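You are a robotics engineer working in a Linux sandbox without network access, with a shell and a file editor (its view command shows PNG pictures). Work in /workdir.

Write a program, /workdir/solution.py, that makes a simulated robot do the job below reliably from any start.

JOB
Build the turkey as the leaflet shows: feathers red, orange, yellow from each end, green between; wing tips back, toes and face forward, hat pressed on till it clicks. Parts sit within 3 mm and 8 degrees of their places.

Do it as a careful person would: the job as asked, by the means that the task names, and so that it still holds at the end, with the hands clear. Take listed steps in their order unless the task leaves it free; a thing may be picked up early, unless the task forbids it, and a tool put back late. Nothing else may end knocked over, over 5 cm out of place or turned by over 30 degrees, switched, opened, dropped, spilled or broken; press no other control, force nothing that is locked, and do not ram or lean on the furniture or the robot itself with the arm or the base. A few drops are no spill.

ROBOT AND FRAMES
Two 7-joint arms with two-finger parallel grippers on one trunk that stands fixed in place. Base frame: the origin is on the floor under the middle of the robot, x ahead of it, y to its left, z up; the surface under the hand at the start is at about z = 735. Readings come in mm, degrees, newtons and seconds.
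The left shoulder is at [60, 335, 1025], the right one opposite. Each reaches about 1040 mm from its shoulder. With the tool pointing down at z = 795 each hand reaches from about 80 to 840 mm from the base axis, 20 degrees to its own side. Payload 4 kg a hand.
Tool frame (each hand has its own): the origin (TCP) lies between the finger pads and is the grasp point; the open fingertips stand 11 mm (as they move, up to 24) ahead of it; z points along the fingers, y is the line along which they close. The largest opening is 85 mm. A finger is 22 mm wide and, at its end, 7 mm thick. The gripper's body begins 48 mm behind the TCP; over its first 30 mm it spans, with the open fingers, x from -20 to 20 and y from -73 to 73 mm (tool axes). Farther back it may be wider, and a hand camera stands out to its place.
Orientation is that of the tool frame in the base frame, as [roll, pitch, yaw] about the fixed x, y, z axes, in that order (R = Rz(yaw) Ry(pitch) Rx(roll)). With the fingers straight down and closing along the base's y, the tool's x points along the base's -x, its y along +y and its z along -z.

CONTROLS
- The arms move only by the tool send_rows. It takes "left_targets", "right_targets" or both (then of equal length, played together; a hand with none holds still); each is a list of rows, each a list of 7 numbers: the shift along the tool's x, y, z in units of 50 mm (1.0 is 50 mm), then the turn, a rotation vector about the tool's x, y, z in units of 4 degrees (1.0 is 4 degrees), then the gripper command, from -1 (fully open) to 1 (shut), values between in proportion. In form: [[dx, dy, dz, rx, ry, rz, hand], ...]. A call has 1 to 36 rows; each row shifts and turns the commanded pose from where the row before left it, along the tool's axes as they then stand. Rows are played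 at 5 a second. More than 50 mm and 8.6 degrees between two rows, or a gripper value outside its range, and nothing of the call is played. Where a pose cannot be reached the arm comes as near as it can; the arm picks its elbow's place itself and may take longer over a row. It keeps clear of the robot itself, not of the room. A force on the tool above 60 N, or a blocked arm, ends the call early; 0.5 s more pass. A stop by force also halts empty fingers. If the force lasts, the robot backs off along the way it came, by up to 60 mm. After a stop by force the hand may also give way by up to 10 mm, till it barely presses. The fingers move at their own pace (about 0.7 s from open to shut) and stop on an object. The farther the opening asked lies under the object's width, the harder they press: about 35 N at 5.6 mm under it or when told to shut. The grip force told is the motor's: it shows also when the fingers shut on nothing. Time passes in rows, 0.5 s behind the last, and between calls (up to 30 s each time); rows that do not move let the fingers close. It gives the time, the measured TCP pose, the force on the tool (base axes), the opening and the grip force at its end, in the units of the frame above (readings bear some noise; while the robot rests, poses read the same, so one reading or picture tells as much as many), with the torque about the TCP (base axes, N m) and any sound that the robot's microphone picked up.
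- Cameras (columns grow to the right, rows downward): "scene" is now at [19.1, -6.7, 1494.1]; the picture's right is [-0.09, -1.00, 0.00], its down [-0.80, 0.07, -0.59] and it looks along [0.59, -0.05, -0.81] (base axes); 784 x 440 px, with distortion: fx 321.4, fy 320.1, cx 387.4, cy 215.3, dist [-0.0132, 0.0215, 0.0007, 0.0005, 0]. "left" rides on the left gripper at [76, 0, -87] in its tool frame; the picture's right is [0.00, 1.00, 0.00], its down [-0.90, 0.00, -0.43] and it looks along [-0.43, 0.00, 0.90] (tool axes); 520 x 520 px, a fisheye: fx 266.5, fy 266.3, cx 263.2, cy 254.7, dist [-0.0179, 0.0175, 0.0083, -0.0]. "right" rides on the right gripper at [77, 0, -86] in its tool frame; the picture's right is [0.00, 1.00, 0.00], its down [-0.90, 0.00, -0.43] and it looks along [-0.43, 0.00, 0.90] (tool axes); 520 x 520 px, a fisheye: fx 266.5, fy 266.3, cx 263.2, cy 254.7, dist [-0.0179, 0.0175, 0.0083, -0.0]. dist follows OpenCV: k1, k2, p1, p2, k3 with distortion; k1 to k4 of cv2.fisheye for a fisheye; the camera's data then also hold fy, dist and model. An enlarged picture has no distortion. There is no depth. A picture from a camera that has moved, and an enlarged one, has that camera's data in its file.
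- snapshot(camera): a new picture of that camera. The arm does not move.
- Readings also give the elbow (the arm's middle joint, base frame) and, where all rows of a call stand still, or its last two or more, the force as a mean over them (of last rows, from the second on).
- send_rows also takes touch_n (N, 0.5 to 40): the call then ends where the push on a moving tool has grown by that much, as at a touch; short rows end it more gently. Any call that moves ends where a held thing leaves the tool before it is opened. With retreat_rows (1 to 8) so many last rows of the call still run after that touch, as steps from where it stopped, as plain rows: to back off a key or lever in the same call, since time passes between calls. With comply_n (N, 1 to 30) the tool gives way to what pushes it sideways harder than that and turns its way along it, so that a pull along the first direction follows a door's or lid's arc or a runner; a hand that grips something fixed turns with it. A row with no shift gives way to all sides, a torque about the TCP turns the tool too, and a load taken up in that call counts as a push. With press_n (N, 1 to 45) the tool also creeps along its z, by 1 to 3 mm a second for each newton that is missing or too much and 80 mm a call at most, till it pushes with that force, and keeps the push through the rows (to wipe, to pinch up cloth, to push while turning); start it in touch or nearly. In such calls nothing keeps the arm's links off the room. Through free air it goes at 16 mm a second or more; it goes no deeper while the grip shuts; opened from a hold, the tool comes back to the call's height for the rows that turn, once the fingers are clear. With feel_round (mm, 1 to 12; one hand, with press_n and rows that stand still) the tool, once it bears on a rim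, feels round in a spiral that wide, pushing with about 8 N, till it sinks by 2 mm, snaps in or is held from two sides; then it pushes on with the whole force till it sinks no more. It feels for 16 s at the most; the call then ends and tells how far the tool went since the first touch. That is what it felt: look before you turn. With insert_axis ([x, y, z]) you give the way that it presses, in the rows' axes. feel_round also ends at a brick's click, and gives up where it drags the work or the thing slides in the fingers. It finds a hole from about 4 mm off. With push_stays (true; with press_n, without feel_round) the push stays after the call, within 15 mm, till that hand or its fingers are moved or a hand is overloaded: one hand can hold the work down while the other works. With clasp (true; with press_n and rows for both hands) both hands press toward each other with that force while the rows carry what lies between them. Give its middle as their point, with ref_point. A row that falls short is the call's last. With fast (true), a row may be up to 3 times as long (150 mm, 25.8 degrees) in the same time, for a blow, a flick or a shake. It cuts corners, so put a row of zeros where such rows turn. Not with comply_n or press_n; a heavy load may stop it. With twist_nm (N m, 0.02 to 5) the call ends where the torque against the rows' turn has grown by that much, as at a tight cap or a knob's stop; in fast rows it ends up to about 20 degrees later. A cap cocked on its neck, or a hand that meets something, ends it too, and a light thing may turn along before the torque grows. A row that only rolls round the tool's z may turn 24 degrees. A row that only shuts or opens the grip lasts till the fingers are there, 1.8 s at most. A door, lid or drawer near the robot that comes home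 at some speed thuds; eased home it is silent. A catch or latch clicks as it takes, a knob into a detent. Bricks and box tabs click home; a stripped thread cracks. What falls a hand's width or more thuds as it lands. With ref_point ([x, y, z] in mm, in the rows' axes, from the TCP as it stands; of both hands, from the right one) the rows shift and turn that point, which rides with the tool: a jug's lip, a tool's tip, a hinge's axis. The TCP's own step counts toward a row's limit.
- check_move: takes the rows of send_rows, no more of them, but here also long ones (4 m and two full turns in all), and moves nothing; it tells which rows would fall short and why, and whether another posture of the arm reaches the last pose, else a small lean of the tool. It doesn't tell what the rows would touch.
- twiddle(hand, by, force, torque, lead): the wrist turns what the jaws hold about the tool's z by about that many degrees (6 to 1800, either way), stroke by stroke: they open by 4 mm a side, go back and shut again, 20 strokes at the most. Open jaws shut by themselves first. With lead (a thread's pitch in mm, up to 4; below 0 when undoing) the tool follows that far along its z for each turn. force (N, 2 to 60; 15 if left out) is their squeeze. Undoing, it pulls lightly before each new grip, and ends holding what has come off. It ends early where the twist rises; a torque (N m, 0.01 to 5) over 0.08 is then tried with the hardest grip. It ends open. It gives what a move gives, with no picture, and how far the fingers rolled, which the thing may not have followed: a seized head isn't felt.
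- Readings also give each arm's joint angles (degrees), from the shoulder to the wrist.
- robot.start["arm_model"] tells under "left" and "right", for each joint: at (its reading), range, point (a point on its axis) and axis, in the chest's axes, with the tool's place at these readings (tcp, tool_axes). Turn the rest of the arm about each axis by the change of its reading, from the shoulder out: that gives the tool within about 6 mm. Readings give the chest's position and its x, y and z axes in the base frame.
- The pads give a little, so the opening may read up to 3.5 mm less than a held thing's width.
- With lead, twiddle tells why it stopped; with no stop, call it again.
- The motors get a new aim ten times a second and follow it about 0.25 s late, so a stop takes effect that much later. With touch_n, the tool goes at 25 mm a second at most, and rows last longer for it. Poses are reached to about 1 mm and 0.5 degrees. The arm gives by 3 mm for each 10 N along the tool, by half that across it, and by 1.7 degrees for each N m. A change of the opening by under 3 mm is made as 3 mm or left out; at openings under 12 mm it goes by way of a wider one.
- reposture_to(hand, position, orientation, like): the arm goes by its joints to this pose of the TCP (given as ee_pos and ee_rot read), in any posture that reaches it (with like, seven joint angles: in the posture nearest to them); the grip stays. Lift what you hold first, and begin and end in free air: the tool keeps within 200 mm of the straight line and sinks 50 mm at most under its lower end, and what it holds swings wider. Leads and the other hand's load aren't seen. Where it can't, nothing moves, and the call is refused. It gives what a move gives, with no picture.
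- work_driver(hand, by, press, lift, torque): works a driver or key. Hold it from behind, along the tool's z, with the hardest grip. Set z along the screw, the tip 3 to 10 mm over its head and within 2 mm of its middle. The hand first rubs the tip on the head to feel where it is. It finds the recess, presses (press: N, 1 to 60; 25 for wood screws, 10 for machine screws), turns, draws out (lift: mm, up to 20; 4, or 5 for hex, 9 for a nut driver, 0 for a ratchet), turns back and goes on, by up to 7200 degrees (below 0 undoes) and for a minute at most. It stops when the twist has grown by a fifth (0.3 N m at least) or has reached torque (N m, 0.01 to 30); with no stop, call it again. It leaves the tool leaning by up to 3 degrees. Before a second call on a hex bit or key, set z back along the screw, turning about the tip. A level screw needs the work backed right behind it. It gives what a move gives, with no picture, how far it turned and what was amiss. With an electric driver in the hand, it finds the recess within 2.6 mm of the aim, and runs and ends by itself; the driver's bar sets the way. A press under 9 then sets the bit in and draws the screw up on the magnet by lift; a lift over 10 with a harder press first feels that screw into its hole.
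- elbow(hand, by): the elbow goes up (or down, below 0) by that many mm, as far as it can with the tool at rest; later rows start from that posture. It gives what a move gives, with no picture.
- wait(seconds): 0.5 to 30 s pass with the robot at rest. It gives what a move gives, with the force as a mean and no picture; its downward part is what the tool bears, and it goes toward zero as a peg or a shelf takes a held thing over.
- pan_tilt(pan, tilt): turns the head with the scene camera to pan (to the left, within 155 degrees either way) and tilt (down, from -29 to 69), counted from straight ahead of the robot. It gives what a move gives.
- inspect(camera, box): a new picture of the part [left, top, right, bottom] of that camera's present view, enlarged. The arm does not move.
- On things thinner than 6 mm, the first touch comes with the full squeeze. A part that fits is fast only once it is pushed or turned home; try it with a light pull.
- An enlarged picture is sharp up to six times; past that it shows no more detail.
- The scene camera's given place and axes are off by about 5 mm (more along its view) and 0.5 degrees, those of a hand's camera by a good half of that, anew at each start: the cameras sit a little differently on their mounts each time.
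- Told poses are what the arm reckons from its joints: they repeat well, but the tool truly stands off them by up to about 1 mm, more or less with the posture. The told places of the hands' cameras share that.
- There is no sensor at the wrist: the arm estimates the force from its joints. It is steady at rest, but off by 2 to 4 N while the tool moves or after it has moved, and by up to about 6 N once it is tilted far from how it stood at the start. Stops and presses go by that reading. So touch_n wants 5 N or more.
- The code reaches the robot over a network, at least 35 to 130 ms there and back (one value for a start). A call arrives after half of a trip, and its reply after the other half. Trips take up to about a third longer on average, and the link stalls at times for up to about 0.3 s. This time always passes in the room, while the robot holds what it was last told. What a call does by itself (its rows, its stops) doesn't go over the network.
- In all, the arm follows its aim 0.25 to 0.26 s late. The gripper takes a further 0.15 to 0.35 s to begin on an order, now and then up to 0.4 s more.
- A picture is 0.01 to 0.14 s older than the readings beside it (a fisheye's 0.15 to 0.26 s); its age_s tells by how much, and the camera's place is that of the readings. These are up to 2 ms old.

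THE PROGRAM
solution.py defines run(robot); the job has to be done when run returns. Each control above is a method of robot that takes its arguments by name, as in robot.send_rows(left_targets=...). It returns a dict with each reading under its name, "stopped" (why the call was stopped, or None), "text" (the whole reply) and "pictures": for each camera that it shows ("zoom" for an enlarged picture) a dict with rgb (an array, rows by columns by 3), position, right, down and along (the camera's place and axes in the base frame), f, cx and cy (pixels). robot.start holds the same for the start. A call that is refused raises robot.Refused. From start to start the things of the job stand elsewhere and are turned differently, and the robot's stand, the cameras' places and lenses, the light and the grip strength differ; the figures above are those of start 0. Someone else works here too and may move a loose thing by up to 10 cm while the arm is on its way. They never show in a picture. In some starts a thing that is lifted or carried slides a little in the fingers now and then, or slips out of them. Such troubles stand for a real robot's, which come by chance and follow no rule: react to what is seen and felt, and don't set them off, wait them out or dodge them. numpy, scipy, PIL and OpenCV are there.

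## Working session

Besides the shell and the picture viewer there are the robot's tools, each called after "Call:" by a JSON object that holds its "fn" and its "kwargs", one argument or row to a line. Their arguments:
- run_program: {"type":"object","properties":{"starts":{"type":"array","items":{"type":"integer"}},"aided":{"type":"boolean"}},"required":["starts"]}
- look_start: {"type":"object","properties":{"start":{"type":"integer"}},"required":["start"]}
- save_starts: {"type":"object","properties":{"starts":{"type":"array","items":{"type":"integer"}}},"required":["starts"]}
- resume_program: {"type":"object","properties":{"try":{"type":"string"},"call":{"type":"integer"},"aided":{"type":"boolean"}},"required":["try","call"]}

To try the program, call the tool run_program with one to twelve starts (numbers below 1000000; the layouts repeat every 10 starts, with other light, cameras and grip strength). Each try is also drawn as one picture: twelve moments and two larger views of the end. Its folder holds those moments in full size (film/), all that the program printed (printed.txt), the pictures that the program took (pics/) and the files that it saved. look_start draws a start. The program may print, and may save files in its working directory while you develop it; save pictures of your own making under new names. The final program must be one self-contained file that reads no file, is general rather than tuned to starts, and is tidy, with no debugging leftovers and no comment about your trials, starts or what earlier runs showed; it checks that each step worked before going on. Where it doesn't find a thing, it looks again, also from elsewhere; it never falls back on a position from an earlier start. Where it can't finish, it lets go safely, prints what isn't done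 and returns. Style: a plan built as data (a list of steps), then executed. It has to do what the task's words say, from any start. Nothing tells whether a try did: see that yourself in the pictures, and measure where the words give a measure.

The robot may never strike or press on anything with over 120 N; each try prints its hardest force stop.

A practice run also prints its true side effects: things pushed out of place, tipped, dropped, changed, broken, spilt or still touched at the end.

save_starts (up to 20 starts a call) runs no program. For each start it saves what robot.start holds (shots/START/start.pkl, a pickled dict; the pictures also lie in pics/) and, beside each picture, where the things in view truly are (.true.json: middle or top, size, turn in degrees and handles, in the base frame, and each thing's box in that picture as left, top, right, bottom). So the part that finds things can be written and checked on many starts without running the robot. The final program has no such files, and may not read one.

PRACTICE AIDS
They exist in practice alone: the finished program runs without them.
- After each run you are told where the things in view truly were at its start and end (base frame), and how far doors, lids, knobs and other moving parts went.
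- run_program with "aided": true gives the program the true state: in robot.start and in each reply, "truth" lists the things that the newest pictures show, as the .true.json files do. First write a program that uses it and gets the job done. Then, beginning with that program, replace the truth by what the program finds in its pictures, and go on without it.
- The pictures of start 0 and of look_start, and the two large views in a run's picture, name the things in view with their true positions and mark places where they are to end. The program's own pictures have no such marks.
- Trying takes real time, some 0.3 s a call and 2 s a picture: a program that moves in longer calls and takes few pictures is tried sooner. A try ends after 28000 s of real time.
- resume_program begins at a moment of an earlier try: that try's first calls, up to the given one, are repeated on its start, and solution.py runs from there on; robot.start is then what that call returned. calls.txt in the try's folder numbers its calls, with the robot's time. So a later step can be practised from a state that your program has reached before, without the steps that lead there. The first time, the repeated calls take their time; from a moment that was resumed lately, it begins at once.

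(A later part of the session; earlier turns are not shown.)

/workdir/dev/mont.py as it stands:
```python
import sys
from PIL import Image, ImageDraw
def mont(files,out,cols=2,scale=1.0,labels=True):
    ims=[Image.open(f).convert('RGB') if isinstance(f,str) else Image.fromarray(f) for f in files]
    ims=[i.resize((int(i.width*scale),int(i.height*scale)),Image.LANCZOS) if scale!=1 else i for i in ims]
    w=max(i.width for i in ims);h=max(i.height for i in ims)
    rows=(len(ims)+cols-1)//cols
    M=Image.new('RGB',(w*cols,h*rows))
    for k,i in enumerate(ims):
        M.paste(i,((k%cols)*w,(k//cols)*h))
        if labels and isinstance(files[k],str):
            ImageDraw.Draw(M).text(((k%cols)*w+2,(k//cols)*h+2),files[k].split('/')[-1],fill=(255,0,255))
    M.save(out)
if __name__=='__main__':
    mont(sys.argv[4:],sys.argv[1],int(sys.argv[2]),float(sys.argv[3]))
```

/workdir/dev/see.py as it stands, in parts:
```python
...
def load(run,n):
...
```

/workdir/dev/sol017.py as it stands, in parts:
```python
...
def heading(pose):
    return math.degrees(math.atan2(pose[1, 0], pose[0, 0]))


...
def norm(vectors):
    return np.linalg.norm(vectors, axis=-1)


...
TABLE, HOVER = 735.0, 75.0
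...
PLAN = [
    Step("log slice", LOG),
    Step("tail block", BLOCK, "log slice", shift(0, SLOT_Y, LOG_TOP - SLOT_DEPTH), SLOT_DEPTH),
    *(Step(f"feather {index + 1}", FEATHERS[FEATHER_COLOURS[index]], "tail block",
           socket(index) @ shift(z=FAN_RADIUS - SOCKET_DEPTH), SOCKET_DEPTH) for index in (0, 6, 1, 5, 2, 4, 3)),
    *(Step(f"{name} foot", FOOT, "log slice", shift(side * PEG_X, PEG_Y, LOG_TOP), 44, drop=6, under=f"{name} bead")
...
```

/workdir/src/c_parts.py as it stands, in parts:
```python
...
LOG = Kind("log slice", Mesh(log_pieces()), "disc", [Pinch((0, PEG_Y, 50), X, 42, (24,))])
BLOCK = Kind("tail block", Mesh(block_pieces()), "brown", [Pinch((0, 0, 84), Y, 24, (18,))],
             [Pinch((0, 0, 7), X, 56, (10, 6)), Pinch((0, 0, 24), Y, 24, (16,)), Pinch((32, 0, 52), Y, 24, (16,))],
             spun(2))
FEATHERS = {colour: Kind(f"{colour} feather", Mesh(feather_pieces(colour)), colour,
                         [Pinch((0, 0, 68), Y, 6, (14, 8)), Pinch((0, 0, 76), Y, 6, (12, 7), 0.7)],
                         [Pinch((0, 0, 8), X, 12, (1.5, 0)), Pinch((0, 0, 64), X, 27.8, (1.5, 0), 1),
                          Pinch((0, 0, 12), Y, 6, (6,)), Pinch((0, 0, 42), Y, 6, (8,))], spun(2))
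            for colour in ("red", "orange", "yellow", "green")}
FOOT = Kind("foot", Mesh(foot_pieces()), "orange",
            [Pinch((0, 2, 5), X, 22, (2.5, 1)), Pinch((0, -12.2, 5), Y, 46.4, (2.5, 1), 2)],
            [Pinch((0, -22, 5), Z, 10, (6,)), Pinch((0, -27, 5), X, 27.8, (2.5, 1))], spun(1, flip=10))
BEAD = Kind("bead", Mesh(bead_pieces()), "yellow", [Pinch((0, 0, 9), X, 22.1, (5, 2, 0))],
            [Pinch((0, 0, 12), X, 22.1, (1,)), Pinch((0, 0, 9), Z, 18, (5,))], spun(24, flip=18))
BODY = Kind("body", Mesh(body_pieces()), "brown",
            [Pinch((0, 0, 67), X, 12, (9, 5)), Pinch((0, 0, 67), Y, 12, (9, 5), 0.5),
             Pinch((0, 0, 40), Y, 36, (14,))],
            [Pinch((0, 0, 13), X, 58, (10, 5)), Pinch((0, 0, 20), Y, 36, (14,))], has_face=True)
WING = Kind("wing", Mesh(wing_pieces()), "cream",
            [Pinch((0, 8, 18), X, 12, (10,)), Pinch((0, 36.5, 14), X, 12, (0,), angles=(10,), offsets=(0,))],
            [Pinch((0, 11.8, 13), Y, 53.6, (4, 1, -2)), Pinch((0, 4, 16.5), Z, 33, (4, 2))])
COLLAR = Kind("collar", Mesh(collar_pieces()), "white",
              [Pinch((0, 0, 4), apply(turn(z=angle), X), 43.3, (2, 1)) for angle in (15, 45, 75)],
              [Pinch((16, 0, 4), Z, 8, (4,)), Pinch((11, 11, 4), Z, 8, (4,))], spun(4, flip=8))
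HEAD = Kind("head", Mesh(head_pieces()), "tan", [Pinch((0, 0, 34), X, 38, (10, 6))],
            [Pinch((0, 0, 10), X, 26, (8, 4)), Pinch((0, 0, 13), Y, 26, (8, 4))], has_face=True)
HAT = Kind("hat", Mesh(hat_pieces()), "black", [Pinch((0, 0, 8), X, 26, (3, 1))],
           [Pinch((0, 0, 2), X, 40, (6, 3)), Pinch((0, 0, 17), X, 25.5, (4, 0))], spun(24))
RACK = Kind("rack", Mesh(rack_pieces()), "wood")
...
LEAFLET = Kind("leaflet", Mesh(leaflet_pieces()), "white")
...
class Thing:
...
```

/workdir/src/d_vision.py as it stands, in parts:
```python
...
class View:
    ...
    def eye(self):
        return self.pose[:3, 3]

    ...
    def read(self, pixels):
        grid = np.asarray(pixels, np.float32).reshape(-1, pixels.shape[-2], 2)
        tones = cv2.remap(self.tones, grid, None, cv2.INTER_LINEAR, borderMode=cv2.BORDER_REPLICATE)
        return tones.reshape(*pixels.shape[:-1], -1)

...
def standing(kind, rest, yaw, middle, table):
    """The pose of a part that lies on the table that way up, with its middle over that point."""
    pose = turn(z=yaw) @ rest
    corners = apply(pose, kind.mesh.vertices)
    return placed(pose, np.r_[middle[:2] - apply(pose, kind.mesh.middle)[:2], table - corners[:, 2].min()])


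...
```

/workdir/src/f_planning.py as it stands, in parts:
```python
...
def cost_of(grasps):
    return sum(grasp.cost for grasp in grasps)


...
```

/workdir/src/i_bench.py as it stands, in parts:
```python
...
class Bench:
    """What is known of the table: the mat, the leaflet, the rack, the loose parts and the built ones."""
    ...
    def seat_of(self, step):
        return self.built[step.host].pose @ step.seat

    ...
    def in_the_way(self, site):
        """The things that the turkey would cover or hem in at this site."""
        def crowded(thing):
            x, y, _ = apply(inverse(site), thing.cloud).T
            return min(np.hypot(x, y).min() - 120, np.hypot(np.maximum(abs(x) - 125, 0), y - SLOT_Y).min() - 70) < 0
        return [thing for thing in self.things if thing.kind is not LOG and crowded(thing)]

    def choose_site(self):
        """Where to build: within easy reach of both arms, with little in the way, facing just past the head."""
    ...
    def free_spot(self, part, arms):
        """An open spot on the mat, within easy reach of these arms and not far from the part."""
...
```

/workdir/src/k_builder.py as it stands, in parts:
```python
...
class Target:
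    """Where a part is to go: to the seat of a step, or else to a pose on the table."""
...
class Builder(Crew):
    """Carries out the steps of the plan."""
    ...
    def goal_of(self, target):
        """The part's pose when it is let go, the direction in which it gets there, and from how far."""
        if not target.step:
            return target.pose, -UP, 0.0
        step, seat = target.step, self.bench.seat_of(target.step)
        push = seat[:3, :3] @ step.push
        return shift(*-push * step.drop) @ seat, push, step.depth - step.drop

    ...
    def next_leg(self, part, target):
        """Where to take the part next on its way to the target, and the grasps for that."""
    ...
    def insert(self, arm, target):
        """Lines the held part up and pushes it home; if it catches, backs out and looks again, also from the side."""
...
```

```bash
cd /workdir && cat src/j_crew.py dev/debug.py
```

```text
# ----------------------------------------------------------------------------- moving and looking

PARK_JOINTS = {"left": [-43, 2, -1, 106, 0, 72, 113], "right": [-49, 2, -6, 106, 0, 72, 113]}


class Crew:
    """The two arms and the three cameras, at work among the things on the table."""

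    def __init__(self, robot):
        self.link = Link(robot)
        self.arms = [Arm(self.link, side) for side in ("left", "right")]
        self.cameras = {arm: Camera(self.link, arm.side, arm) for arm in self.arms}
        self.head = self.bench = None

    # --- getting about

    def other(self, arm):
        return self.arms[1 - self.arms.index(arm)]

    def travel(self, arm, goal, alone=True):
        """Moves the arm, and what it holds, clear of everything to a pose; if alone, the other arm makes way first."""
        if alone:
            self.park(self.other(arm))
        things = self.bench.without(arm.load.part) if arm.load else self.bench.things
        arm.move(*route(arm, goal, things + self.other(arm).gripper))

    def park(self, *arms):
        for arm in arms:
            if not arm.parked:
                self.travel(arm, arm.park, alone=False)

    def stow(self, arm):
        """Swings the arm by its joints into the posture from which it works."""
        angles = Rotation.from_matrix(arm.park[:3, :3]).as_euler("xyz", degrees=True)
        self.link.call("reposture_to", hand=arm.side, position=arm.park[:3, 3].tolist(), orientation=angles.tolist(),
                       like=PARK_JOINTS[arm.side])

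    # --- taking stock

    def take_stock(self):
        """Finds the things on the table, finds out how the hands' cameras sit, and chooses where to build."""
        for arm in self.arms:
            self.stow(arm)
        self.link.call("pan_tilt", pan=-8, tilt=52)
        self.link.call("snapshot", camera="scene")
        self.head = Camera(self.link, "scene")
        self.bench = Bench(self.head.plain)
        self.bench.search(self.overview())
        for arm in self.arms:
            for x, y in ((330, 200), (400, 330), (380, 40)):
                self.travel(arm, tool_pose((x, y * arm.outward, 950), 30 * arm.outward))
                if self.cameras[arm].calibrate():
                    break
        self.find_missing()
        self.bench.choose_site()

    def find_missing(self):
        for kind in SEARCH_ORDER:
            while self.bench.missing(kind) and self.seek(kind):
                pass

    def overview(self):
        self.park(*self.arms)
        return self.head.panorama(np.array(level(self.bench.mat, TABLE) + level(self.bench.mat, TABLE + 150)))

    def vantages(self, focus, points, elevation, distance):
        """The nearer arm that has a view of the points, and the poses from which it has; lower and farther if need be."""
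        for lower, farther in ((0, 0), (15, 40), (25, 120), (30, 240)):
            for arm in sorted(self.arms, key=lambda arm: norm(focus - arm.shoulder)):
                if found := self.cameras[arm].vantages(focus, points, self.bench.things, max(elevation - lower, 30),
                                                       distance + farther):
                    return arm, found
        return None, []

    def look_from(self, arm, tool, focus, radius):
        arm.opening = FULL_WIDTH
        self.travel(arm, tool)
        return self.cameras[arm].look(focus, radius)

    def lookouts(self):
        """Views of the table and the hand that shows in them: from the head, then from above, patch by patch."""
        yield self.overview(), []
        bench, loss = self.bench, np.r_[self.bench.last_loss[:2], TABLE]
        spots = np.array([(x, y, TABLE) for x in range(330, 1000, 190) for y in range(-660, 500, 190)], float)
        spots = sorted(spots[inside_by(bench.mat, spots) > -20], key=lambda spot: norm(spot - loss))
        for spot, elevation in [(loss, 80), (loss, 50)] + [(spot, 70) for spot in spots]:
            arm, vantages = self.vantages(spot, spot + level(circle(40, n=8) + circle(100, n=16), 25), elevation, 330)
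            if vantages:
                yield self.look_from(arm, vantages[0][1], spot, 170), arm.gripper

    def examine(self, guess):
        """Looks closely at a supposed part from two sides; gives it as it truly lies, or None."""
        kind, bench = guess.kind, self.bench
        arm, vantages = self.vantages(guess.middle, guess.cloud[::len(kind.cloud) // 40], 60, 170 + kind.mesh.radius)
        if not vantages:
            return None
        aside = [vantage for vantage in vantages if abs(wrap(vantage[0] - vantages[0][0])) > 50]
        views = [self.look_from(arm, tool, guess.middle, kind.mesh.radius + 45) for _, tool in vantages[:1] + aside[:1]]
        matches = [recognise(kind, views, poses, bench.things, 30, 8, may_lean=True)
                   for poses in ([guess.pose], bench.any_poses(kind, guess.middle))]
        return next(filter(bench.possible, bench.best_of(matches, SURE)), None)

    def seek(self, kind):
        """Looks for a part everywhere, however it may lie; whether one was found."""
        bench, refuted = self.bench, []
        for view, hand in self.lookouts():
            if kind in FEATHERS.values() and not bench.rack:
                bench.find_rack(view)
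                if bench.rack:
                    return True
                continue
            for guess in bench.guesses(kind, view, hand)[:2]:
                if all(norm(guess.middle - spot) > 20 for spot in refuted):
                    if part := self.examine(guess):
                        bench.loose.append(part)
                        return True
                    refuted.append(guess.middle)
        return False

    # --- looking closely

    def locate(self, arm, part):
        """Finds a part and its neighbours again with the hand that hovers over it."""
        bench, kind = self.bench, part.kind
        view, others = self.cameras[arm].look(part.middle, kind.mesh.radius + 70), bench.without(part) + arm.gripper
        if part in bench.rack:
            scene = others + [part]
            fit([view], [Play(bench.rack, shift(*part.middle), (8, 8, 0.1, 0.1, 0.1, 2))], scene, (20, 8, 3))
            fit([view], [Play(bench.rack, shift(*part.middle), (1, 1, 0.1, 0.1, 0.1, 1)),
                         Play([part], part.pose, (0.3, 0.3, 0.2, 1, 1, 1))], scene, (3, 1.2))
            if support(bench.rack[0], [view], scene) < SEEN:
                raise Setback("the rack is not where it was seen")
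            rating, seen = support(part, [view], scene), part
        elif part.upright and part.cloud[:, 2].min() < TABLE + 3:
            poses = upright_poses(kind, part.middle)
            poses = [pose for pose in poses if not kind.has_face or gap(kind, pose, part.pose)[1] < 90]
            rating, seen = recognise(kind, [view], poses, others, 30)
        else:
            views = [view, self.head.look(part.middle, kind.mesh.radius + 50)]
            rating, seen = recognise(kind, views, [part.pose], others, 12, may_lean=True)
        if rating < (SEEN + SURE) / 2:
            raise Lost(part, "is not where it was seen")
        part.pose = kind.nearest(seen.pose, part.pose)
        for thing in bench.loose:
            if thing is not part and thing not in bench.rack and norm(thing.middle - part.middle) < 130:
                rating, seen = recognise(thing.kind, [view], [thing.pose], bench.without(thing) + arm.gripper, 20)
                if rating > SURE:
                    thing.pose = seen.pose

    def tie_head(self, arm, part):
        """Finds how the head's camera sits, from a part whose place the hand's camera has just told."""
        view = self.head.look(part.middle, part.kind.mesh.radius + 25)
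        scene = self.bench.things + arm.gripper
        fit([view], [Play([part], part.pose, (0.01,) * 6)], scene, (25, 10, 4, 1.5))
        if support(part, [view], scene) > SURE:
            self.head.adopt(view, (1, 1, 2, 0.05, 0.05, 0.2))

    def views_of(self, arm, focus, radius=75):
        """Views of a point from this hand, from the head and from the other hand if it is out; and what is in them."""
        views, scene = [self.cameras[arm].look(focus, radius), self.head.look(focus, radius + 15)], self.bench.things
        other = self.other(arm)
        if not other.parked:
            views.append(replace(self.cameras[other].look(focus, radius), spread=(1.5, 1.5, 1.5, 0.3, 0.3, 0.3)))
            scene += other.gripper
        return views, scene + arm.gripper

    def fit_turkey(self, views, scene):
        """Follows the turkey as a whole, if it has slid a little."""
        turkey = self.bench.turkey
        fit(views, [Play(turkey, turkey[0].pose, (6, 6, 0.3, 0.1, 0.1, 4))], scene, (14, 6))

    def measure(self, part, views, scene, frame, spread, widest, at_turkey):
        """Fits a part that is off by about spread, or at worst by widest; gives the share of its edges that show."""
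        if at_turkey:
            self.fit_turkey(views, scene)
        for _ in range(2):
            plays = self.bench.turkey_plays() if at_turkey else []
            fit(views, plays + [Play([part], frame, spread)], scene, (5, 2.5, 1.2))
            if not refit(part, views, scene, frame, widest):
                break
        return support(part, views, scene)

    def second_eye(self, arm, focus, reached):
        """Brings the other hand's camera to where it sees from the side what this arm does, up to the pose reached."""
        helper = self.other(arm)
        if helper.parked:
            points = clouds([arm.load.part] + self.bench.turkey)
            things = self.bench.things + arm.gripper + [Thing(thing.kind, reached) for thing in arm.gripper]
            for _, tool in self.cameras[helper].vantages(focus, points[norm(points - focus) < 24][::4], things, 25, 240):
                apart = (helper.wrist(tool) - arm.wrist(arm.pose))[1] * helper.outward
                if apart > 130:
                    helper.opening = FULL_WIDTH
                    return self.travel(helper, tool, alone=False)
        return None

    def inspect(self):
        """Looks the turkey over from both sides. Gives the steps whose parts are amiss, with the parts still in sight."""
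        bench, views, amiss = self.bench, [], {}
        log = bench.turkey[0].pose
        focus, front = apply(log, (0, 0, 90)), heading(log) - 90
        for arm in self.arms:
            vantages = self.cameras[arm].vantages(focus, np.array([focus]), bench.things[:1], 45, 330)
            if vantages:
                _, tool = min(vantages, key=lambda vantage: abs(wrap(vantage[0] - front + 35 * arm.outward)))
                views.append(replace(self.look_from(arm, tool, focus, 135), spread=(1, 1, 1, 0.25, 0.25, 0.25)))
        self.park(*self.arms)
        views.append(self.head.look(focus, 150))
        self.fit_turkey(views, bench.things)
        fit(views, bench.turkey_plays(), bench.things, (5, 2.5, 1.2))
        for step in PLAN[1:]:
            part = bench.built.get(step.name)
            if part and evidence(part, views, bench.things)[1] > 60:
                if support(part, views, bench.things) < 0.55:
                    refit(part, views, bench.things, part.pose, step.play(5, 8))
                short, beside, angle = bench.misfit(part, step)
                if support(part, views, bench.things) < SEEN:
                    amiss[step] = None
                elif math.hypot(short, beside) > 2.8 or angle > 7.5:
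                    amiss[step] = part
        return amiss




# ---- development only
import pickle, time, traceback
LOGF=open('log.txt','w');SHOT=[0];T0=time.time();NC=[0];LASTV={};BLD=[None]
np.set_printoptions(suppress=True,precision=1,linewidth=200)
def say(*a): print(*a,file=LOGF,flush=True)
def rgb_of(view): return np.clip(np.exp(view.tones@np.linalg.inv(TONE_AXES).T)-20,0,255).astype(np.uint8)
def record(tag,views,scene,marked,extra=None):
    SHOT[0]+=1
    def nm(t):
        if t.kind.name in('pads','holders','hand'): return (t.kind.name,float(abs(t.kind.mesh.vertices[:,1]).min()*2 if t.kind.name=='pads' else 0))
        return 'full rack' if t.kind is FULL_RACK else t.kind.name
    pickle.dump(dict(tag=tag,views=[(cv2.imencode('.jpg',rgb_of(v),[1,97,cv2.IMWRITE_JPEG_SAMPLING_FACTOR,cv2.IMWRITE_JPEG_SAMPLING_FACTOR_444])[1],v.pose,v.f,v.centre,v.spread) for v in views],
        scene=[(nm(t),t.pose) for t in scene],marked=[scene.index(t) for t in marked if t in scene],extra=extra),open(f'v{SHOT[0]:03d}.pkl','wb'))
    return SHOT[0]
def wrap_method(cls,name,before=None,after=None,failed=None):
    old=getattr(cls,name)
    def new(self,*a,**k):
        t=time.process_time()
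        c=before(self,*a,**k) if before else None
        try: r=old(self,*a,**k)
        except Setback as e:
            if failed: failed(self,e,c,*a,**k)
            raise
        if after: after(self,r,c,*a,**k)
        return r
    setattr(cls,name,new)
def after_call(self,r,c,control,**k):
    NC[0]+=1
    snd=[l for l in r.get('text','').split('\n') if any(w in l.lower() for w in('sound','click','thud','heard'))]
    if r.get('stopped') or snd: say(f'    call {NC[0]} {control} stopped={str(r.get("stopped"))[:110]}',snd[:2] or '')
wrap_method(Link,'call',after=after_call)
wrap_method(Camera,'enlarge',after=lambda s,r,c,*a:LASTV.__setitem__(s.name,r))
wrap_method(Camera,'calibrate',after=lambda s,r,c:say('calib',s.name,r,difference(np.eye(4),s.fix)))
def sh(p): return f'({p[0,3]:.0f},{p[1,3]:.0f},{p[2,3]:.0f} h{heading(p):.0f}'+(f' t{tilt(p):.0f})' if tilt(p)>1 else ')')
def tl(p):
    az,ln=azimuth_and_lean(p);return f'({p[0,3]:.0f},{p[1,3]:.0f},{p[2,3]:.0f} az{az:.0f} ln{norm(ln):.0f})'
def now(): return f'call {NC[0]} t={BLD[0].link.reply["time_s"]:.0f} real={time.time()-T0:.0f}'
wrap_method(Crew,'__init__',after=lambda s,r,c,*a:BLD.__setitem__(0,s))
wrap_method(Bench,'search',after=lambda s,r,c,v:say('search v',record('search',[v],s.things,s.things),'missing',[k.name for k in SEARCH_ORDER if s.missing(k)]))
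wrap_method(Bench,'review',before=lambda s,v:{t:t.pose for t in s.things},after=lambda s,r,c,v:say('review v',record('review',[v],s.things,s.things),[(t.kind.name,sh(t.pose)) for t in s.things if t not in c or norm(difference(c[t],t.pose))>2][:8]))
wrap_method(Bench,'guesses',after=lambda s,r,c,k,v,h:say(' guesses v',record('guesses',[v],s.things+h+r,r),k.name,[sh(t.pose) for t in r],now()))
wrap_method(Bench,'choose_site',after=lambda s,r,c:say('site',sh(s.site),[t.kind.name for t in s.in_the_way(s.site)]))
LASTR=[None]
_recognise=recognise
def recognise(kind,views,*a,**k):
    r=_recognise(kind,views,*a,**k);LASTR[0]=(r,views)
    RATED.append(r);del RATED[:-40]
    return r
RATED=[]
def after_examine(s,r,c,g):
    views=LASTR[0][1];best=max(RATED[-2:],key=lambda m:m[0])
    say(' examine v',record('examine',views,s.bench.things+[best[1]],[best[1]]),g.kind.name,sh(g.pose),'->',r and sh(r.pose),f'{best[0]:.2f}',now())
wrap_method(Crew,'examine',after=after_examine)
wrap_method(Builder,'do',before=lambda s,st:say(f'== {st.name} {now()}'))
def after_locate(s,r,c,arm,part):
    sc=s.bench.things+arm.gripper;v=LASTV[arm.side]
    say(f'  locate v{record("locate",[v],sc,[part],dict(prior=c))} {part.kind.name} {sh(part.pose)} moved {part.middle-apply(c,part.kind.mesh.middle)} {gap(part.kind,c,part.pose)[1]:.0f}deg s={support(part,[v],sc):.2f} r={RATED[0][0] if RATED else 0:.2f}',r or '')
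wrap_method(Crew,'locate',before=lambda s,arm,part:(RATED.clear(),part.pose.copy())[1],after=after_locate,failed=after_locate)
def before_measure(s,part,*a): return {t:t.pose.copy() for t in s.bench.things}
def after_measure(s,r,c,part,views,sc,frame,spread,widest,at):
    B=s.bench
    n=record('measure',views,sc,[part]+B.turkey,dict(prior=[c.get(t,t.pose) for t in sc],frame=frame,spread=spread,widest=widest,built={k:sc.index(t) for k,t in B.built.items()}))
    o=f'  measure v{n} part {difference(frame,part.pose@inverse(c[part])@frame)} s='+'/'.join(f'{support(part,[v],sc):.2f}' for v in views)
    if at:
        L=B.turkey[0];o+=f' log {difference(c[L],L.pose)[[0,1,2,5]]} s='+'/'.join(f'{support(L,[v],sc):.2f}' for v in views)
    say(o)
wrap_method(Crew,'measure',before=before_measure,after=after_measure)
def after_leg(s,r,c,part,target):
    leg,g=r;say(f' leg {part.kind.name} {sh(part.pose)} -> {leg.step.name if leg.step else sh(leg.pose)} {"".join(x.arm.side[0] for x in g[::2])} c={cost_of(g):.1f} w={g[0].width} {tl(g[0].tool)} {tl(g[-1].tool)} cpu={time.process_time()-c:.0f} call {NC[0]}')
wrap_method(Builder,'next_leg',before=lambda *a:time.process_time(),after=after_leg)
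wrap_method(Builder,'take',after=lambda s,r,c,p,g,tool:say(f'  take off={difference(tool,g.arm.pose)} w={g.arm.width} F={g.arm.force}'))
wrap_method(Builder,'push',after=lambda s,r,c,arm,t,st:say(f'  push short={r:.1f} F={arm.force} w={arm.width} off={difference(s.tool_for(arm,t,0),arm.pose)}'))
wrap_method(Builder,'check',after=lambda s,r,c,arm,p,st:say('  misfit',np.array(s.bench.misfit(p,st))))
wrap_method(Builder,'tap',after=lambda s,r,c,*a:say('  TAP',r.side))
wrap_method(Builder,'put_down',before=lambda s,arm:say('  PUT DOWN',arm.side,now()))
wrap_method(Builder,'recover',before=lambda s:say('RECOVER',now()))
wrap_method(Crew,'second_eye',after=lambda s,r,c,arm,*a:say('  second eye',tl(s.other(arm).pose)))
_fit_turkey=Crew.fit_turkey;LASTVIEWS=[None]
wrap_method(Crew,'fit_turkey',before=lambda s,v,sc:LASTVIEWS.__setitem__(0,v))
def after_inspect(s,r,c):
    B=s.bench;v=LASTVIEWS[0]
    say('inspect v',record('inspect',v,B.things,B.turkey),[(st.name,bool(p)) for st,p in r.items()],now())
    say('   ',' '.join(f'{st.name[:2]+st.name[-4:]}:{support(B.built[st.name],v,B.things):.2f}/{math.hypot(*B.misfit(B.built[st.name],st)[:2]):.1f}' for st in PLAN[1:] if st.name in B.built))
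wrap_method(Crew,'inspect',after=after_inspect)
_si=Setback.__init__
def _init(self,*a):
    _si(self,*a);say('SETBACK',*a,now() if BLD[0] else '',[f'{f.name}' for f in traceback.extract_stack()[-12:-1] if f.name not in('new','__init__')])
Setback.__init__=_init
_run=run
def run(robot):
    try: _run(robot)
    except Exception as e:
        say('EXC',repr(e),[f'{f.name}:{f.lineno}' for f in traceback.extract_tb(e.__traceback__) if f.name!='new']);print('EXC',repr(e)[:200])
    say('end',now())
MOST_SETBACKS=8
import io
KINDS_={k.name:k for k in [LOG,BLOCK,FOOT,BEAD,BODY,WING,COLLAR,HEAD,HAT,RACK,LEAFLET,*FEATHERS.values()]}
class P_(pickle.Pickler):
    def persistent_id(s,o):
        if isinstance(o,Kind): return ('k',o.name)
        if isinstance(o,Step): return ('s',PLAN.index(o))
        if isinstance(o,np.ndarray) and o.size>20000: return ('z',o.shape)
        if o is BLD[0].link.robot: return ('r',)
        if isinstance(o,type) and o.__name__ in globals() and globals()[o.__name__] is o: return ('c',o.__name__)
def dump_state(s,*a):
    with open(f's{NC[0]}.pkl','wb') as f: P_(f).dump(s)
def load_state(path,robot):
    class U(pickle.Unpickler):
        def persistent_load(s,p): return {'k':lambda:KINDS_[p[1]],'s':lambda:PLAN[p[1]],'z':lambda:np.zeros(p[1],np.float32),'r':lambda:robot,'c':lambda:globals()[p[1]]}[p[0]]()
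    return U(open(path,'rb')).load()
wrap_method(Builder,'do',before=dump_state)
wrap_method(Builder,'recover',before=dump_state)
RESUME=None;CHAOS={};CUR=[None]
wrap_method(Builder,'do',before=lambda s,st:CUR.__setitem__(0,st.name))
_binit=Builder.__init__
def _b(s,robot):
    if not RESUME: return _binit(s,robot)
    s.__dict__.update(load_state(f'/workdir/runs/{RESUME[0]}/s{RESUME[1]}.pkl',robot).__dict__);BLD[0]=s;NC[0]=RESUME[1]
    if len(RESUME)>2: s.recover()
Builder.__init__=_b
_travel=Crew.travel
def travel(s,arm,goal,alone=True):
    if arm.load and alone and CUR[0] in CHAOS:
        share=CHAOS.pop(CUR[0]);s.park(s.other(arm));poses=[arm.pose]
        for g in route(arm,goal,s.bench.without(arm.load.part)): poses+=arm.glide(poses[-1],g)
        arm.play(poses[1:max(int(len(poses)*share),3)]);say('CHAOS drop at',tl(arm.pose));arm.open_to(85)
        part,arm.load=arm.load.part,None;raise Lost(part,'was dropped on purpose')
    return _travel(s,arm,goal,alone)
Crew.travel=travel
wrap_method(Builder,'press',after=lambda s,r,c,arm,t,k:say('  pressed',arm.force,difference(s.tool_for(arm,t,0),arm.pose)))
```

```bash
cd /workdir && cat src/k_builder.py
```

```text
# ----------------------------------------------------------------------------- doing the work

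MOST_SETBACKS = 30


@dataclass
class Target:
    """Where a part is to go: to the seat of a step, or else to a pose on the table."""
    step: Step = None
    pose: np.ndarray = None


class Builder(Crew):
    """Carries out the steps of the plan."""

    # --- choosing how to move a part

    def goal_of(self, target):
        """The part's pose when it is let go, the direction in which it gets there, and from how far."""
        if not target.step:
            return target.pose, -UP, 0.0
        step, seat = target.step, self.bench.seat_of(target.step)
        push = seat[:3, :3] @ step.push
        return shift(*-push * step.drop) @ seat, push, step.depth - step.drop

    def origin(self, part):
        return Place(part.kind, part.pose, self.bench.way_out(part), PICK_GAPE, self.bench.without(part))

    def destination(self, part, target):
        goal, push, depth = self.goal_of(target)
        return Place(part.kind, goal, -push * (depth + STANDOFF), RELEASE_GAPE, self.bench.without(part))

    def berth(self, arm, part, target, holds):
        """At the turkey, the hand's camera is best in front."""
        return Berth(arm, self.destination(part, target), holds, -self.bench.site[:3, 1] * bool(target.step))

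    def direct(self, part, target):
        """The grasps of the best single carry to the target, or None."""
        holds, origin = holds_of(part.kind), self.origin(part)
        berths = [self.berth(arm, part, target, holds) for arm in self.arms]
        for rocks in ((0,), (-14, -7, 7, 14)):
            found = [best_carry(Berth(berth.arm, origin, holds, rocks=rocks), berth, 16) for berth in berths]
            if any(found):
                return min(filter(None, found), key=cost_of)
        return None

    def stopover(self, part, target, limit):
        """The best stop on the table from which one carry gets to the target, with the grasps that get there.

        With no target, it is the stop at which the part stands most nearly upright.
        """
        kind, best = part.kind, None
        holds = holds_of(kind, not (target and part.upright))
        rests = [rest for rest, firmness in kind.rests if firmness > 6.5 and (not target or tilt(rest) < 1)]
        finals = [self.berth(arm, part, target, holds_of(kind)) for arm in self.arms] if target else [None]
        for arm in self.arms:
            source = Berth(arm, self.origin(part), holds, rocks=(0, -7, 7, -14, 14))
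            for final, rest in itertools.product(finals, rests if np.isfinite(source.costs).any() else []):
                spot = self.bench.free_spot(part, (arm, final.arm) if final else self.arms)
                for yaw in yaws_of(kind, rest, 30):
                    stop = Target(pose=standing(kind, rest, yaw, spot, TABLE))
                    rest_of_way = tilt(rest) / 6 if gap(kind, part.pose, stop.pose)[1] > 55 else np.inf
                    if final:
                        place = Place(kind, stop.pose, UP * LIFT, PICK_GAPE, self.bench.without(part))
                        onward = best_carry(Berth(final.arm, place, final.holds), final, limit)
                        rest_of_way = cost_of(onward) if onward else np.inf
                    if grasps := rest_of_way < limit and best_carry(source, self.berth(arm, part, stop, holds),
                                                                    limit - rest_of_way):
                        best, limit = (stop, grasps), cost_of(grasps) + rest_of_way - 0.2
        return best

    def handover(self, part, target):
        """The grasps with which one hand passes the part to the other, which takes it to the target; or None."""
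        found = []
        for giver, taker in itertools.permutations(self.arms):
            source = Berth(giver, self.origin(part), holds_of(part.kind, True))
            found.append(best_handover(source, self.berth(taker, part, target, holds_of(part.kind)),
                                       self.bench.free_spot(part, self.arms), self.bench.without(part)))
        return min(filter(None, found), key=cost_of, default=None)

    def next_leg(self, part, target):
        """Where to take the part next on its way to the target, and the grasps for that."""
        grasps = self.direct(part, target)
        cost = cost_of(grasps) if grasps else 30
        if leg := cost > 8 and self.stopover(part, target, cost - 5):
            return leg
        if grasps := grasps or self.handover(part, target):
            return target, grasps
        if leg := self.stopover(part, None, 50):
            return leg
        raise Lost(part, "can't be taken where it lies")

    # --- taking parts

    def take(self, part, grasp, tool):
        """Comes down on the part from where the hand hovers, and shuts the jaws on it."""
        arm = grasp.arm
        self.travel(arm, tool @ shift(z=-HOVER), alone=False)
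        arm.move(tool @ shift(z=-25), tool, pace=0.3, touch_n=10)
        gape = arm.opening
        arm.open_to(0)
        if abs(arm.width - grasp.width + 0.5) > 3:
            arm.open_to(gape)
            raise Setback(f"the jaws did not shut squarely on the {part.kind.name}")
        askew = gap(part.kind, part.pose, tool @ grasp.grip)[1]
        arm.load = Load(part, grasp.grip, grasp.width, 0.4 + askew / 2)

    def pick(self, part, grasp):
        """Takes the part from where it lies; False if it turns out to lie so that it needs another grasp."""
        arm, expected = grasp.arm, part.pose
        arm.opening = grasp.opening
        self.travel(arm, grasp.tool @ shift(z=-HOVER))
        self.locate(arm, part)
        tool, place = part.pose @ inverse(expected) @ grasp.tool, self.origin(part)
        if norm(difference(grasp.tool, tool)) > 22 or not place.admits(arm, tool, grasp.width, grasp.opening, 0.7):
            return False
        self.take(part, grasp, tool)
        if part in self.bench.rack:
            self.bench.rack.remove(part)
        arm.move(shift(*place.way_out) @ arm.pose, pace=0.3)
        return True

    def gauge(self, arm, focus, at_turkey):
        """Finds how the held part sits in the jaws, and where the turkey stands; whether they both show."""
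        load = arm.load
        views, scene = self.views_of(arm, focus)
        shown = self.measure(load.part, views, scene, arm.pose @ shift(z=12), (2, 0.3, 2, load.skew, 3, load.skew),
                             (5, 0.3, 5, load.skew, 9, load.skew), at_turkey)
        if load.part.kind.has_face and faces_away(load.part, views, scene):
            load.part.pose = load.part.pose @ turn(z=180)
        load.grip = inverse(arm.pose) @ load.part.pose
        return shown > SEEN and (not at_turkey or support(joined(self.bench.turkey), views, scene) > SEEN)

    def hand_over(self, give, take):
        giver, taker, part = give.arm, take.arm, give.arm.load.part
        self.travel(giver, give.tool)
        if not self.gauge(giver, part.middle, False):
            raise Setback(f"the {part.kind.name} does not show in the hand")

        def taking():
            return part.kind.nearest(part.pose, take.tool @ take.grip) @ inverse(take.grip)

        taker.opening = min(take.width + PICK_GAPE, FULL_WIDTH)
        self.travel(taker, taking() @ shift(z=-HOVER), alone=False)
        shown = self.measure(part, *self.views_of(taker, part.middle), giver.pose @ shift(z=12),
                             (2, 2, 2, 1, 2, 1), (5, 1, 5, 1, 9, 1), False)
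        if shown < SEEN or not hands_clear(give, take, inverse(giver.pose) @ taking(), 2):
            raise Setback(f"the {part.kind.name} can't be passed from hand to hand")
        self.take(part, take, taking())
        self.release(giver)
        self.park(giver)

    # --- placing parts

    def tool_for(self, arm, target, short):
        """The tool's pose that has the held part so many mm short of the target."""
        part, (goal, push, _) = arm.load.part, self.goal_of(target)
        return shift(*-push * short) @ part.kind.nearest(goal, part.pose) @ inverse(arm.load.grip)

    def line_up(self, arm, target):
        """Brings the held part just short of the target, by eye; the table will level a part that hangs askew."""
        part = arm.load.part
        for _ in range(5):
            goal, push, depth = self.goal_of(target)
            if not self.gauge(arm, (goal[:3, 3] - push * depth + part.middle) / 2, bool(target.step)):
                raise Setback(f"the {part.kind.name} or its place does not show as it should")
            wanted = self.tool_for(arm, target, depth + STANDOFF)
            off = difference(arm.pose, wanted)
            if norm(off[:3]) < 4 and norm(off[3:]) < 3:
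                return
            place, width = self.destination(part, target), arm.load.width
            if not place.admits(arm, self.tool_for(arm, target, 0), width, width + RELEASE_GAPE, 0.1):
                raise Setback(f"the {part.kind.name} has shifted too far in the fingers")
            self.travel(arm, wanted, alone=False)
            if not target.step:
                return
        raise Setback(f"the {part.kind.name} does not line up")

    def push(self, arm, target, start):
        """Pushes the held part from start mm short of the target till it is there or meets something.

        Gives how far short it is then. A push from the side may shove the turkey along, so that is checked by eye.
        """
        _, direction, _ = self.goal_of(target)
        arm.play([self.tool_for(arm, target, short) for short in np.linspace(start, -1, int(start / 2) + 3)[1:]], touch_n=8)
        if direction[2] > -0.98 and not self.gauge(arm, arm.load.part.middle, True):
            return np.inf
        return direction @ (self.tool_for(arm, target, 0)[:3, 3] - arm.pose[:3, 3])

    def insert(self, arm, target):
        """Lines the held part up and pushes it home; if it catches, backs out and looks again, also from the side."""
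        goal, direction, depth = self.goal_of(target)
        may_tap = bool(target.step and target.step.mouth)
        for attempt in range(4):
            if target.step and (attempt or may_tap):
                point = apply(goal, target.step.mouth) if may_tap else goal[:3, 3]
                self.second_eye(arm, point - direction * depth, self.tool_for(arm, target, 0))
            self.line_up(arm, target)
            lined_up = self.tool_for(arm, target, depth + STANDOFF)
            arm.move(self.tool_for(arm, target, depth + 4), pace=0.3)
            short = self.push(arm, target, depth + 4)
            if 2.5 < short < depth - 5:
                short = self.push(arm, target, short)
            if short < (2.5 if target.step and not may_tap else 9):
                return
            arm.move(lined_up, pace=0.3)
        raise Setback(f"the {arm.load.part.kind.name} does not go in")

    def press(self, arm, target, clicks):
        """Presses the held part on, harder and harder, till one more click than so many has been heard."""
        axis = self.goal_of(target)[1] @ arm.pose[:3, :3]
        for force in (15, 30, 45):
            if self.link.clicks == clicks:
                arm.play([arm.pose] * 8, press_n=force, insert_axis=axis.tolist())
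        if self.link.clicks == clicks:
            arm.move(self.tool_for(arm, target, target.step.depth + STANDOFF), pace=0.3)
            raise Setback(f"the {target.step.name} did not click")
        self.bench.clicked.add(target.step)

    def release(self, arm):
        arm.load = None
        arm.open_to(arm.width + RELEASE_GAPE)
        arm.move(arm.pose @ shift(z=-0.7 * HOVER), pace=0.4)

    def put_down(self, arm):
        """Sets what the arm holds on an open spot, however it sits in the fingers, and lets go."""
        load, kind = arm.load, arm.load.part.kind
        spot, holds = self.bench.free_spot(load.part, [arm]), Holds(inverse(load.grip)[None], np.array([load.width]), np.zeros(1))
        options = [(40.0, placed(arm.pose, np.r_[spot, arm.pose[2, 3] + TABLE - load.part.cloud[:, 2].min()]))]
        for (rest, firmness), lift in itertools.product(kind.rests, (0, 4)):
            for yaw in yaws_of(kind, rest, 30):
                place = Place(kind, standing(kind, rest, yaw, spot, TABLE + lift), UP * LIFT, RELEASE_GAPE, [])
                grasp = Berth(arm, place, holds).grasp(0)
                options.append((grasp.cost + lift + 10 / firmness + tilt(rest) / 30, grasp.tool))
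        tool = min(options, key=lambda option: option[0])[1]
        self.travel(arm, shift(z=70) @ tool)
        arm.play(arm.glide(arm.pose, tool, 0.1), touch_n=7)
        self.release(arm)

    def bring(self, part, target):
        """Gets the part to the target, by way of stops on the table or the other hand if need be; gives the arm."""
        for _ in range(10):
            leg, grasps = self.next_leg(part, target)
            if self.pick(part, grasps[0]):
                if len(grasps) > 2:
                    self.hand_over(*grasps[1:3])
                arm, clicks, (_, direction, depth) = grasps[-1].arm, self.link.clicks, self.goal_of(leg)
                self.travel(arm, shift(*-direction * (depth + STANDOFF)) @ grasps[-1].tool)
                self.insert(arm, leg)
                if leg.step and leg.step.clicks:
                    self.press(arm, leg, clicks)
                if not leg.step:
                    part.pose = leg.pose
                self.release(arm)
                if leg is target:
                    return arm
        raise Setback(f"no hold gets the {part.kind.name} to its place")

    def tap(self, part, step):
        """Pushes a part that hangs short of its seat home, with a fingertip on either side of the peg; gives the arm."""
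        seat, straddle = self.bench.seat_of(step), 14
        direction, point = seat[:3, :3] @ step.push, apply(seat, step.mouth)
        tips, around = gripper_kinds(straddle)[0].mesh.vertices, clouds(self.bench.without(part))
        options = []
        for arm, flip, roll, lean in itertools.product(self.arms, (0, 180), (0, 20, 35), (30, 45)):
            tool = seat @ turn(x=roll) @ turn(y=-lean * step.push[0]) @ turn(z=flip) @ DOWN
            ahead = apply(tool, tips) @ direction
            tool = shift(*point + direction - apply(tool, tips[ahead > ahead.max() - 0.4]).mean(0)) @ tool
            slack = min(arm.slack(tool), arm.slack(tool @ shift(z=-HOVER)))
            options.append((min(slack / 2, room(around, tool, gripper_boxes(straddle)).min()), arm, tool))
        _, arm, tool = max(options, key=lambda option: option[0])
        before = shift(*-direction * (step.depth + STANDOFF)) @ tool
        arm.opening = straddle
        self.travel(arm, before)
        arm.play(arm.glide(before, tool, 0.07), touch_n=8)
        arm.move(shift(*-direction * 10) @ tool, shift(*-direction * 10) @ tool @ shift(z=-0.7 * HOVER), pace=0.4)
        return arm

    # --- the steps

    def check(self, arm, part, step):
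        """Finds how a part that was just let go sits on the turkey."""
        views, scene = self.views_of(arm, part.middle)
        frame = part.kind.nearest(part.pose, self.bench.seat_of(step))
        if self.measure(part, views, scene, frame, step.play(1.5, 3), step.play(5, 8), True) < SEEN:
            raise Lost(part, "does not show at its place")
        if part.kind.has_face and faces_away(part, views, scene):
            part.pose = part.pose @ turn(z=180)

    def lay_log(self, log):
        """Clears the site and sets the log down there."""
        bench = self.bench
        for part in bench.in_the_way(bench.site):
            if part in bench.loose and part not in bench.rack:
                arm = min(self.arms[::-1], key=lambda arm: norm(part.middle - arm.shoulder) > 650)
                self.bring(part, Target(pose=standing(part.kind, np.eye(4), heading(part.pose), bench.free_spot(part, [arm]), TABLE)))
        arm = self.bring(log, Target(pose=bench.site))
        self.locate(arm, log)
        self.tie_head(arm, log)

    def build_in(self, part, step):
        """Brings a part to its seat unless it is there already, and makes sure that it sits well."""
        def hangs():
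            short, beside, angle = self.bench.misfit(part, step)
            return step.mouth and 1.1 < short < step.depth and beside < 4 and angle < 15

        def seated():
            short, beside, angle = self.bench.misfit(part, step)
            return math.hypot(short, beside) < 2.5 and angle < 6.5

        if not (seated() or hangs()):
            arm = self.bring(part, Target(step))
            part.pose = shift(z=-step.drop) @ part.pose @ nudge(step.sag)
            self.check(arm, part, step)
        for _ in range(2):
            if hangs():
                arm = self.tap(part, step)
                part.pose = self.bench.seat_of(step) @ nudge(step.sag)
                self.check(arm, part, step)
        if not seated():
            raise Setback(f"the {step.name} is not in its place")

    def do(self, step):
        bench = self.bench
        if not any(thing.kind is step.kind for thing in bench.loose) and not self.seek(step.kind):
            raise LookupError(f"the {step.name} is nowhere to be seen")
        aim = (bench.seat_of(step) if step.host else bench.site)[:3, 3]
        part = min((thing for thing in bench.loose if thing.kind is step.kind), key=lambda thing: norm(thing.middle - aim))
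        if not step.host:
            self.lay_log(part)
        elif not step.clicks:
            self.build_in(part, step)
        elif step not in bench.clicked:
            self.bring(part, Target(step))
        if step.host:
            part.pose = part.kind.nearest(part.pose, bench.seat_of(step))
        bench.loose.remove(part)
        bench.built[step.name] = part

    def look_over(self):
        """Inspects the turkey. Parts that are amiss and can be got at count as not built; gives the names of the others."""
        bench, stuck = self.bench, []
        for step, part in reversed(self.inspect().items()):
            if step in bench.clicked or step.under in bench.built or len(bench.carried_by(step.name)) > 1:
                stuck.append(step.name)
            else:
                bench.last_loss = bench.built.pop(step.name).middle
                bench.loose += [part] if part else []
        return stuck

    def free_hands(self):
        """Puts down whatever is held and takes both arms out of the way."""
        for arm in sorted(self.arms, key=lambda arm: bool(arm.load)):
            if arm.load:
                self.put_down(arm)
            elif not arm.parked and arm.slack(arm.pose @ shift(z=-50)) > 0:
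                arm.play(arm.glide(arm.pose, arm.pose @ shift(z=-50), 0.4))
            self.park(arm)

    def recover(self):
        self.free_hands()
        for arm in self.arms:
            self.stow(arm)
        self.bench.review(self.overview())
        if len(self.bench.built) > 1:
            self.look_over()
        self.find_missing()

    def work(self):
        """Does the first step that isn't done, again and again; gives the names of what is not as it should be."""
        setbacks, shaken = 0, False
        while setbacks < MOST_SETBACKS:
            try:
                if not self.bench or self.bench.site is None:
                    self.take_stock()
                elif shaken:
                    self.recover()
                shaken = False
                for step in PLAN:
                    if step.name not in self.bench.built:
                        self.do(step)
                stuck = self.look_over()
                if len(self.bench.built) == len(PLAN):
                    return stuck
            except Setback as setback:
                print(f"Setback: {setback}.")
                if isinstance(setback, Lost):
                    self.bench.forget(setback.part)
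                shaken = True
            setbacks += 1
        return []


def run(robot):
    builder, amiss = Builder(robot), []
    try:
        amiss = builder.work()
    except LookupError as reason:
        print(f"Stopped: {reason}.")
    finally:
        for _ in range(3):
            with contextlib.suppress(Setback):
                builder.free_hands()
    amiss += [step.name for step in PLAN if step.name not in builder.bench.built]
    print(f"Not done: {', '.join(amiss)}." if amiss else "The turkey is built.")
```

```bash
cd /workdir && cat dev/t_lay.py; echo ------; cat dev/t_plan.py; echo ------; cat dev/lib.py; echo -----; cat dev/see.py; echo ----; cat dev/ed.py; ls dev/keep
```

```text
# plans every step in every layout, from the true start poses
exec(open('/workdir/dev/lib.py').read())
class R: pass
r=R();r.start=pickle.load(open('/workdir/shots/0/start.pkl','rb'))
B=Builder(r)
print(pickle.load(open('dev/lay0.pkl','rb')).__class__, str(pickle.load(open('dev/lay0.pkl','rb')))[:300])
------
exec(open('/workdir/dev/lib.py').read())
class R: pass
r=R();r.start=pickle.load(open('/workdir/shots/0/start.pkl','rb'))
B=Builder(r);b=B.bench=Bench.__new__(Bench)
b.mat=pickle.load(open('/workdir/dev/mat0.pkl','rb'));b.leaflet=Thing(LEAFLET,shift(950,50,735)@turn(z=-90));b.rack=[];b.loose=[]
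b.site=shift(430,-20,735)@turn(z=-108)
rng=np.random.default_rng(int(sys.argv[2]) if len(sys.argv)>2 else 0)
for n in eval(sys.argv[1]):
    st=PLAN[n];b.built={'log slice':Thing(LOG,b.site)}
    for s in PLAN[1:n]: b.built[s.name]=Thing(s.kind,b.seat_of(s))
    for rest,firm in st.kind.rests:
        if firm<4 or (tilt(rest)<1 and 'feath' in st.name): continue
        out=[];t0=time.time()
        for rep in range(2):
            part=Thing(st.kind,standing(st.kind,rest,rng.uniform(0,360),np.array([rng.uniform(450,750),rng.choice([-1,1])*rng.uniform(200,300)]),TABLE));b.loose=[part];T=Target(st);o=''
            for k in range(5):
                try: leg,g=B.next_leg(part,T)
                except Setback: o+='FAIL';break
                o+=f"{''.join(x.arm.side[0] for x in g[::2])}{cost_of(g):.0f}/w{g[0].width:.0f}"+('' if leg is T else f'>t{tilt(leg.pose):.0f} ')
                if leg is T: break
                part.pose=leg.pose
            else: o+='LOOP'
            out.append(o)
        print(st.name,np.round(-rest[2,:3],1),out,f'{time.time()-t0:.0f}s',flush=True)
------
import sys,pickle,glob,time,json
sys.path.insert(0,'/workdir/dev')
for f in sorted(glob.glob('/workdir/src/*.py')): exec(compile(open(f).read(),f,'exec'))
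from mont import mont
np.set_printoptions(suppress=True,precision=2,linewidth=170)
def camT(p):
    T=shift(*p['position']);U,_,V=np.linalg.svd(np.stack([p['right'],p['down'],p['along']],1));T[:3,:3]=U@V;return T
def mkview(p,corr=None):
    return View(tone_of(p['rgb']),camT(p)@(np.eye(4) if corr is None else nudge(corr)),p['f'],np.array([p['cx'],p['cy']]))
def rgb_of(view):
    return np.clip(np.exp(view.tones@np.linalg.inv(TONE_AXES).T)-20,0,255).astype(np.uint8)
def overlay(view,things,scene,k=1,labels=None):
    im=cv2.resize(rgb_of(view),None,fx=k,fy=k)
    for j,t in enumerate(things):
        e=edges_of(t,view,scene,500)
        if not len(e.points): continue
        pl,su=edge_peaks(e,replace(view,tones=cv2.GaussianBlur(view.tones,(0,0),.8)),4)
        ok=(su*(abs(pl)<max(1.2,0.4*view.scale_at(t.middle)))).max(1)
        for p,o in zip(e.pixels,ok): cv2.circle(im,tuple(np.round((p+.5)*k-.5).astype(int).tolist()),1,(0,0,255) if o>0.3 else (255,0,255),-1)
        if labels: cv2.putText(im,labels[j],tuple((view.project(t.middle)*k+[12,-12]).astype(int).tolist()),0,0.45,(255,0,0),1)
    return im
-----
# python dev/see.py RUNDIR "n,n,.." [cols] [scale] [raw] -> dev/m.png
exec(open('/workdir/dev/lib.py').read())
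KINDS={k.name:k for k in [LOG,BLOCK,FOOT,BEAD,BODY,WING,COLLAR,HEAD,HAT,RACK,LEAFLET,*FEATHERS.values()]};KINDS['full rack']=FULL_RACK
def load(run,n):
    d=pickle.load(open(glob.glob(f'/workdir/runs/{run}*')[0]+f'/v{n:03d}.pkl','rb'))
    views=[View(tone_of(cv2.imdecode(j,1)),p,f,c,s) for j,p,f,c,s in d['views']]
    scene=[];w=85
    for k,p in d['scene']:
        if isinstance(k,tuple):
            if k[0]=='pads': w=round(k[1]*2)/2
            scene.append(Thing(gripper_kinds(w)[('pads','holders','hand').index(k[0])],p))
        else: scene.append(Thing(KINDS[k],p))
    return views,scene,[scene[i] for i in d['marked']],d['extra']
if __name__=='__main__' and sys.argv[0].endswith('see.py'):
    ims=[]
    for n in eval('['+sys.argv[2]+']'):
        views,scene,marked,_=load(sys.argv[1],n)
        for v in views:
            im=overlay(v,marked if len(sys.argv)<6 else [],scene)
            if im.shape[1]==784: im=im[:,132:652]
            im=im.copy();cv2.putText(im,str(n),(4,16),0,0.6,(255,0,0),2);ims.append(im)
    mont(ims,'/workdir/dev/m.png',int(sys.argv[3]) if len(sys.argv)>3 else 3,float(sys.argv[4]) if len(sys.argv)>4 else 1)
----
def sub(f,a,b):
    import glob
    f=glob.glob(f'/workdir/src/{f}*')[0] if len(f)==1 else '/workdir/'+f
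    s=open(f).read();assert a in s,(f,a);open(f,'w').write(s.replace(a,b))
def between(f,a,b,new):
    import glob
    f=glob.glob(f'/workdir/src/{f}*')[0] if len(f)==1 else '/workdir/'+f
    s=open(f).read();i=s.index(a);j=s.index(b,i) if b else len(s);open(f,'w').write(s[:i]+new+s[j:])
g.pkl
ov0.pkl
ov1.pkl
ov2.pkl
ov3.pkl
ov4.pkl
ov5.pkl
ov6.pkl
ov7.pkl
ov8.pkl
ov9.pkl
```

```bash
cd /workdir && cat > dev/t_lay.py <<'E'
# plans every step in every layout, from the found start poses
exec(open('/workdir/dev/lib.py').read())
KINDS={k.name:k for k in [LOG,BLOCK,FOOT,BEAD,BODY,WING,COLLAR,HEAD,HAT,RACK,LEAFLET,*FEATHERS.values()]}
class R: pass
r=R();r.start=pickle.load(open('/workdir/shots/0/start.pkl','rb'))
B=Builder(r)
for n in eval(sys.argv[1]):
    b=B.bench=Bench.__new__(Bench);b.mat=pickle.load(open(f'dev/mat{n}.pkl','rb'))
    lay=pickle.load(open(f'dev/lay{n}.pkl','rb'))
    b.rack=[];b.loose=[];b.built={};b.clicked=set();b.leaflet=None
    for k,p in lay:
        t=Thing(KINDS[k],p)
        if k=='leaflet': b.leaflet=t
        elif k=='rack': b.rack.insert(0,t)
        else:
            b.loose.append(t)
            if 'feather' in k: b.rack.append(t)
    b.choose_site();out=[];t0=time.time()
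    def bring(part,T):
        o=''
        for k in range(5):
            try: leg,g=B.next_leg(part,T)
            except Setback: o+='FAIL';break
            o+=f"{''.join(x.arm.side[0] for x in g[::2])}{cost_of(g):.0f}"+('' if leg is T else f'>')
            if part in b.rack: b.rack.remove(part)
            part.pose=B.goal_of(leg)[0]
            if leg is T: break
        else: o+='LOOP'
        return o
    for part in b.in_the_way(b.site):
        arm = min(B.arms[::-1], key=lambda arm: norm(part.middle - arm.shoulder) > 650)
        out.append('clear '+part.kind.name[:4]+':'+bring(part,Target(pose=standing(part.kind, np.eye(4), heading(part.pose), b.free_spot(part, [arm]), TABLE))))
    for st in PLAN:
        aim=(b.seat_of(st) if st.host else b.site)[:3,3]
        part=min((t for t in b.loose if t.kind is st.kind),key=lambda t:norm(t.middle-aim))
        out.append(st.name[:2]+st.name[-2:]+':'+bring(part,Target(st) if st.host else Target(pose=b.site)))
        part.pose=b.seat_of(st) if st.host else b.site
        b.loose.remove(part);b.built[st.name]=part
    print(n,b.site[:2,3],' '.join(out),f'{time.time()-t0:.0f}s',flush=True)
E
(python dev/t_lay.py "[7,1,3,5,9]" > /tmp/l1.txt 2>&1 & python dev/t_lay.py "[0,2,4,6,8]" > /tmp/l2.txt 2>&1; wait); cat /tmp/l1.txt /tmp/l2.txt
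```

```text
Traceback (most recent call last):
  File "/workdir/dev/t_lay.py", line 35, in <module>
    part=min((t for t in b.loose if t.kind is st.kind),key=lambda t:norm(t.middle-aim))
ValueError: min() iterable argument is empty
Traceback (most recent call last):
  File "/workdir/dev/t_lay.py", line 35, in <module>
    part=min((t for t in b.loose if t.kind is st.kind),key=lambda t:norm(t.middle-aim))
ValueError: min() iterable argument is empty
```

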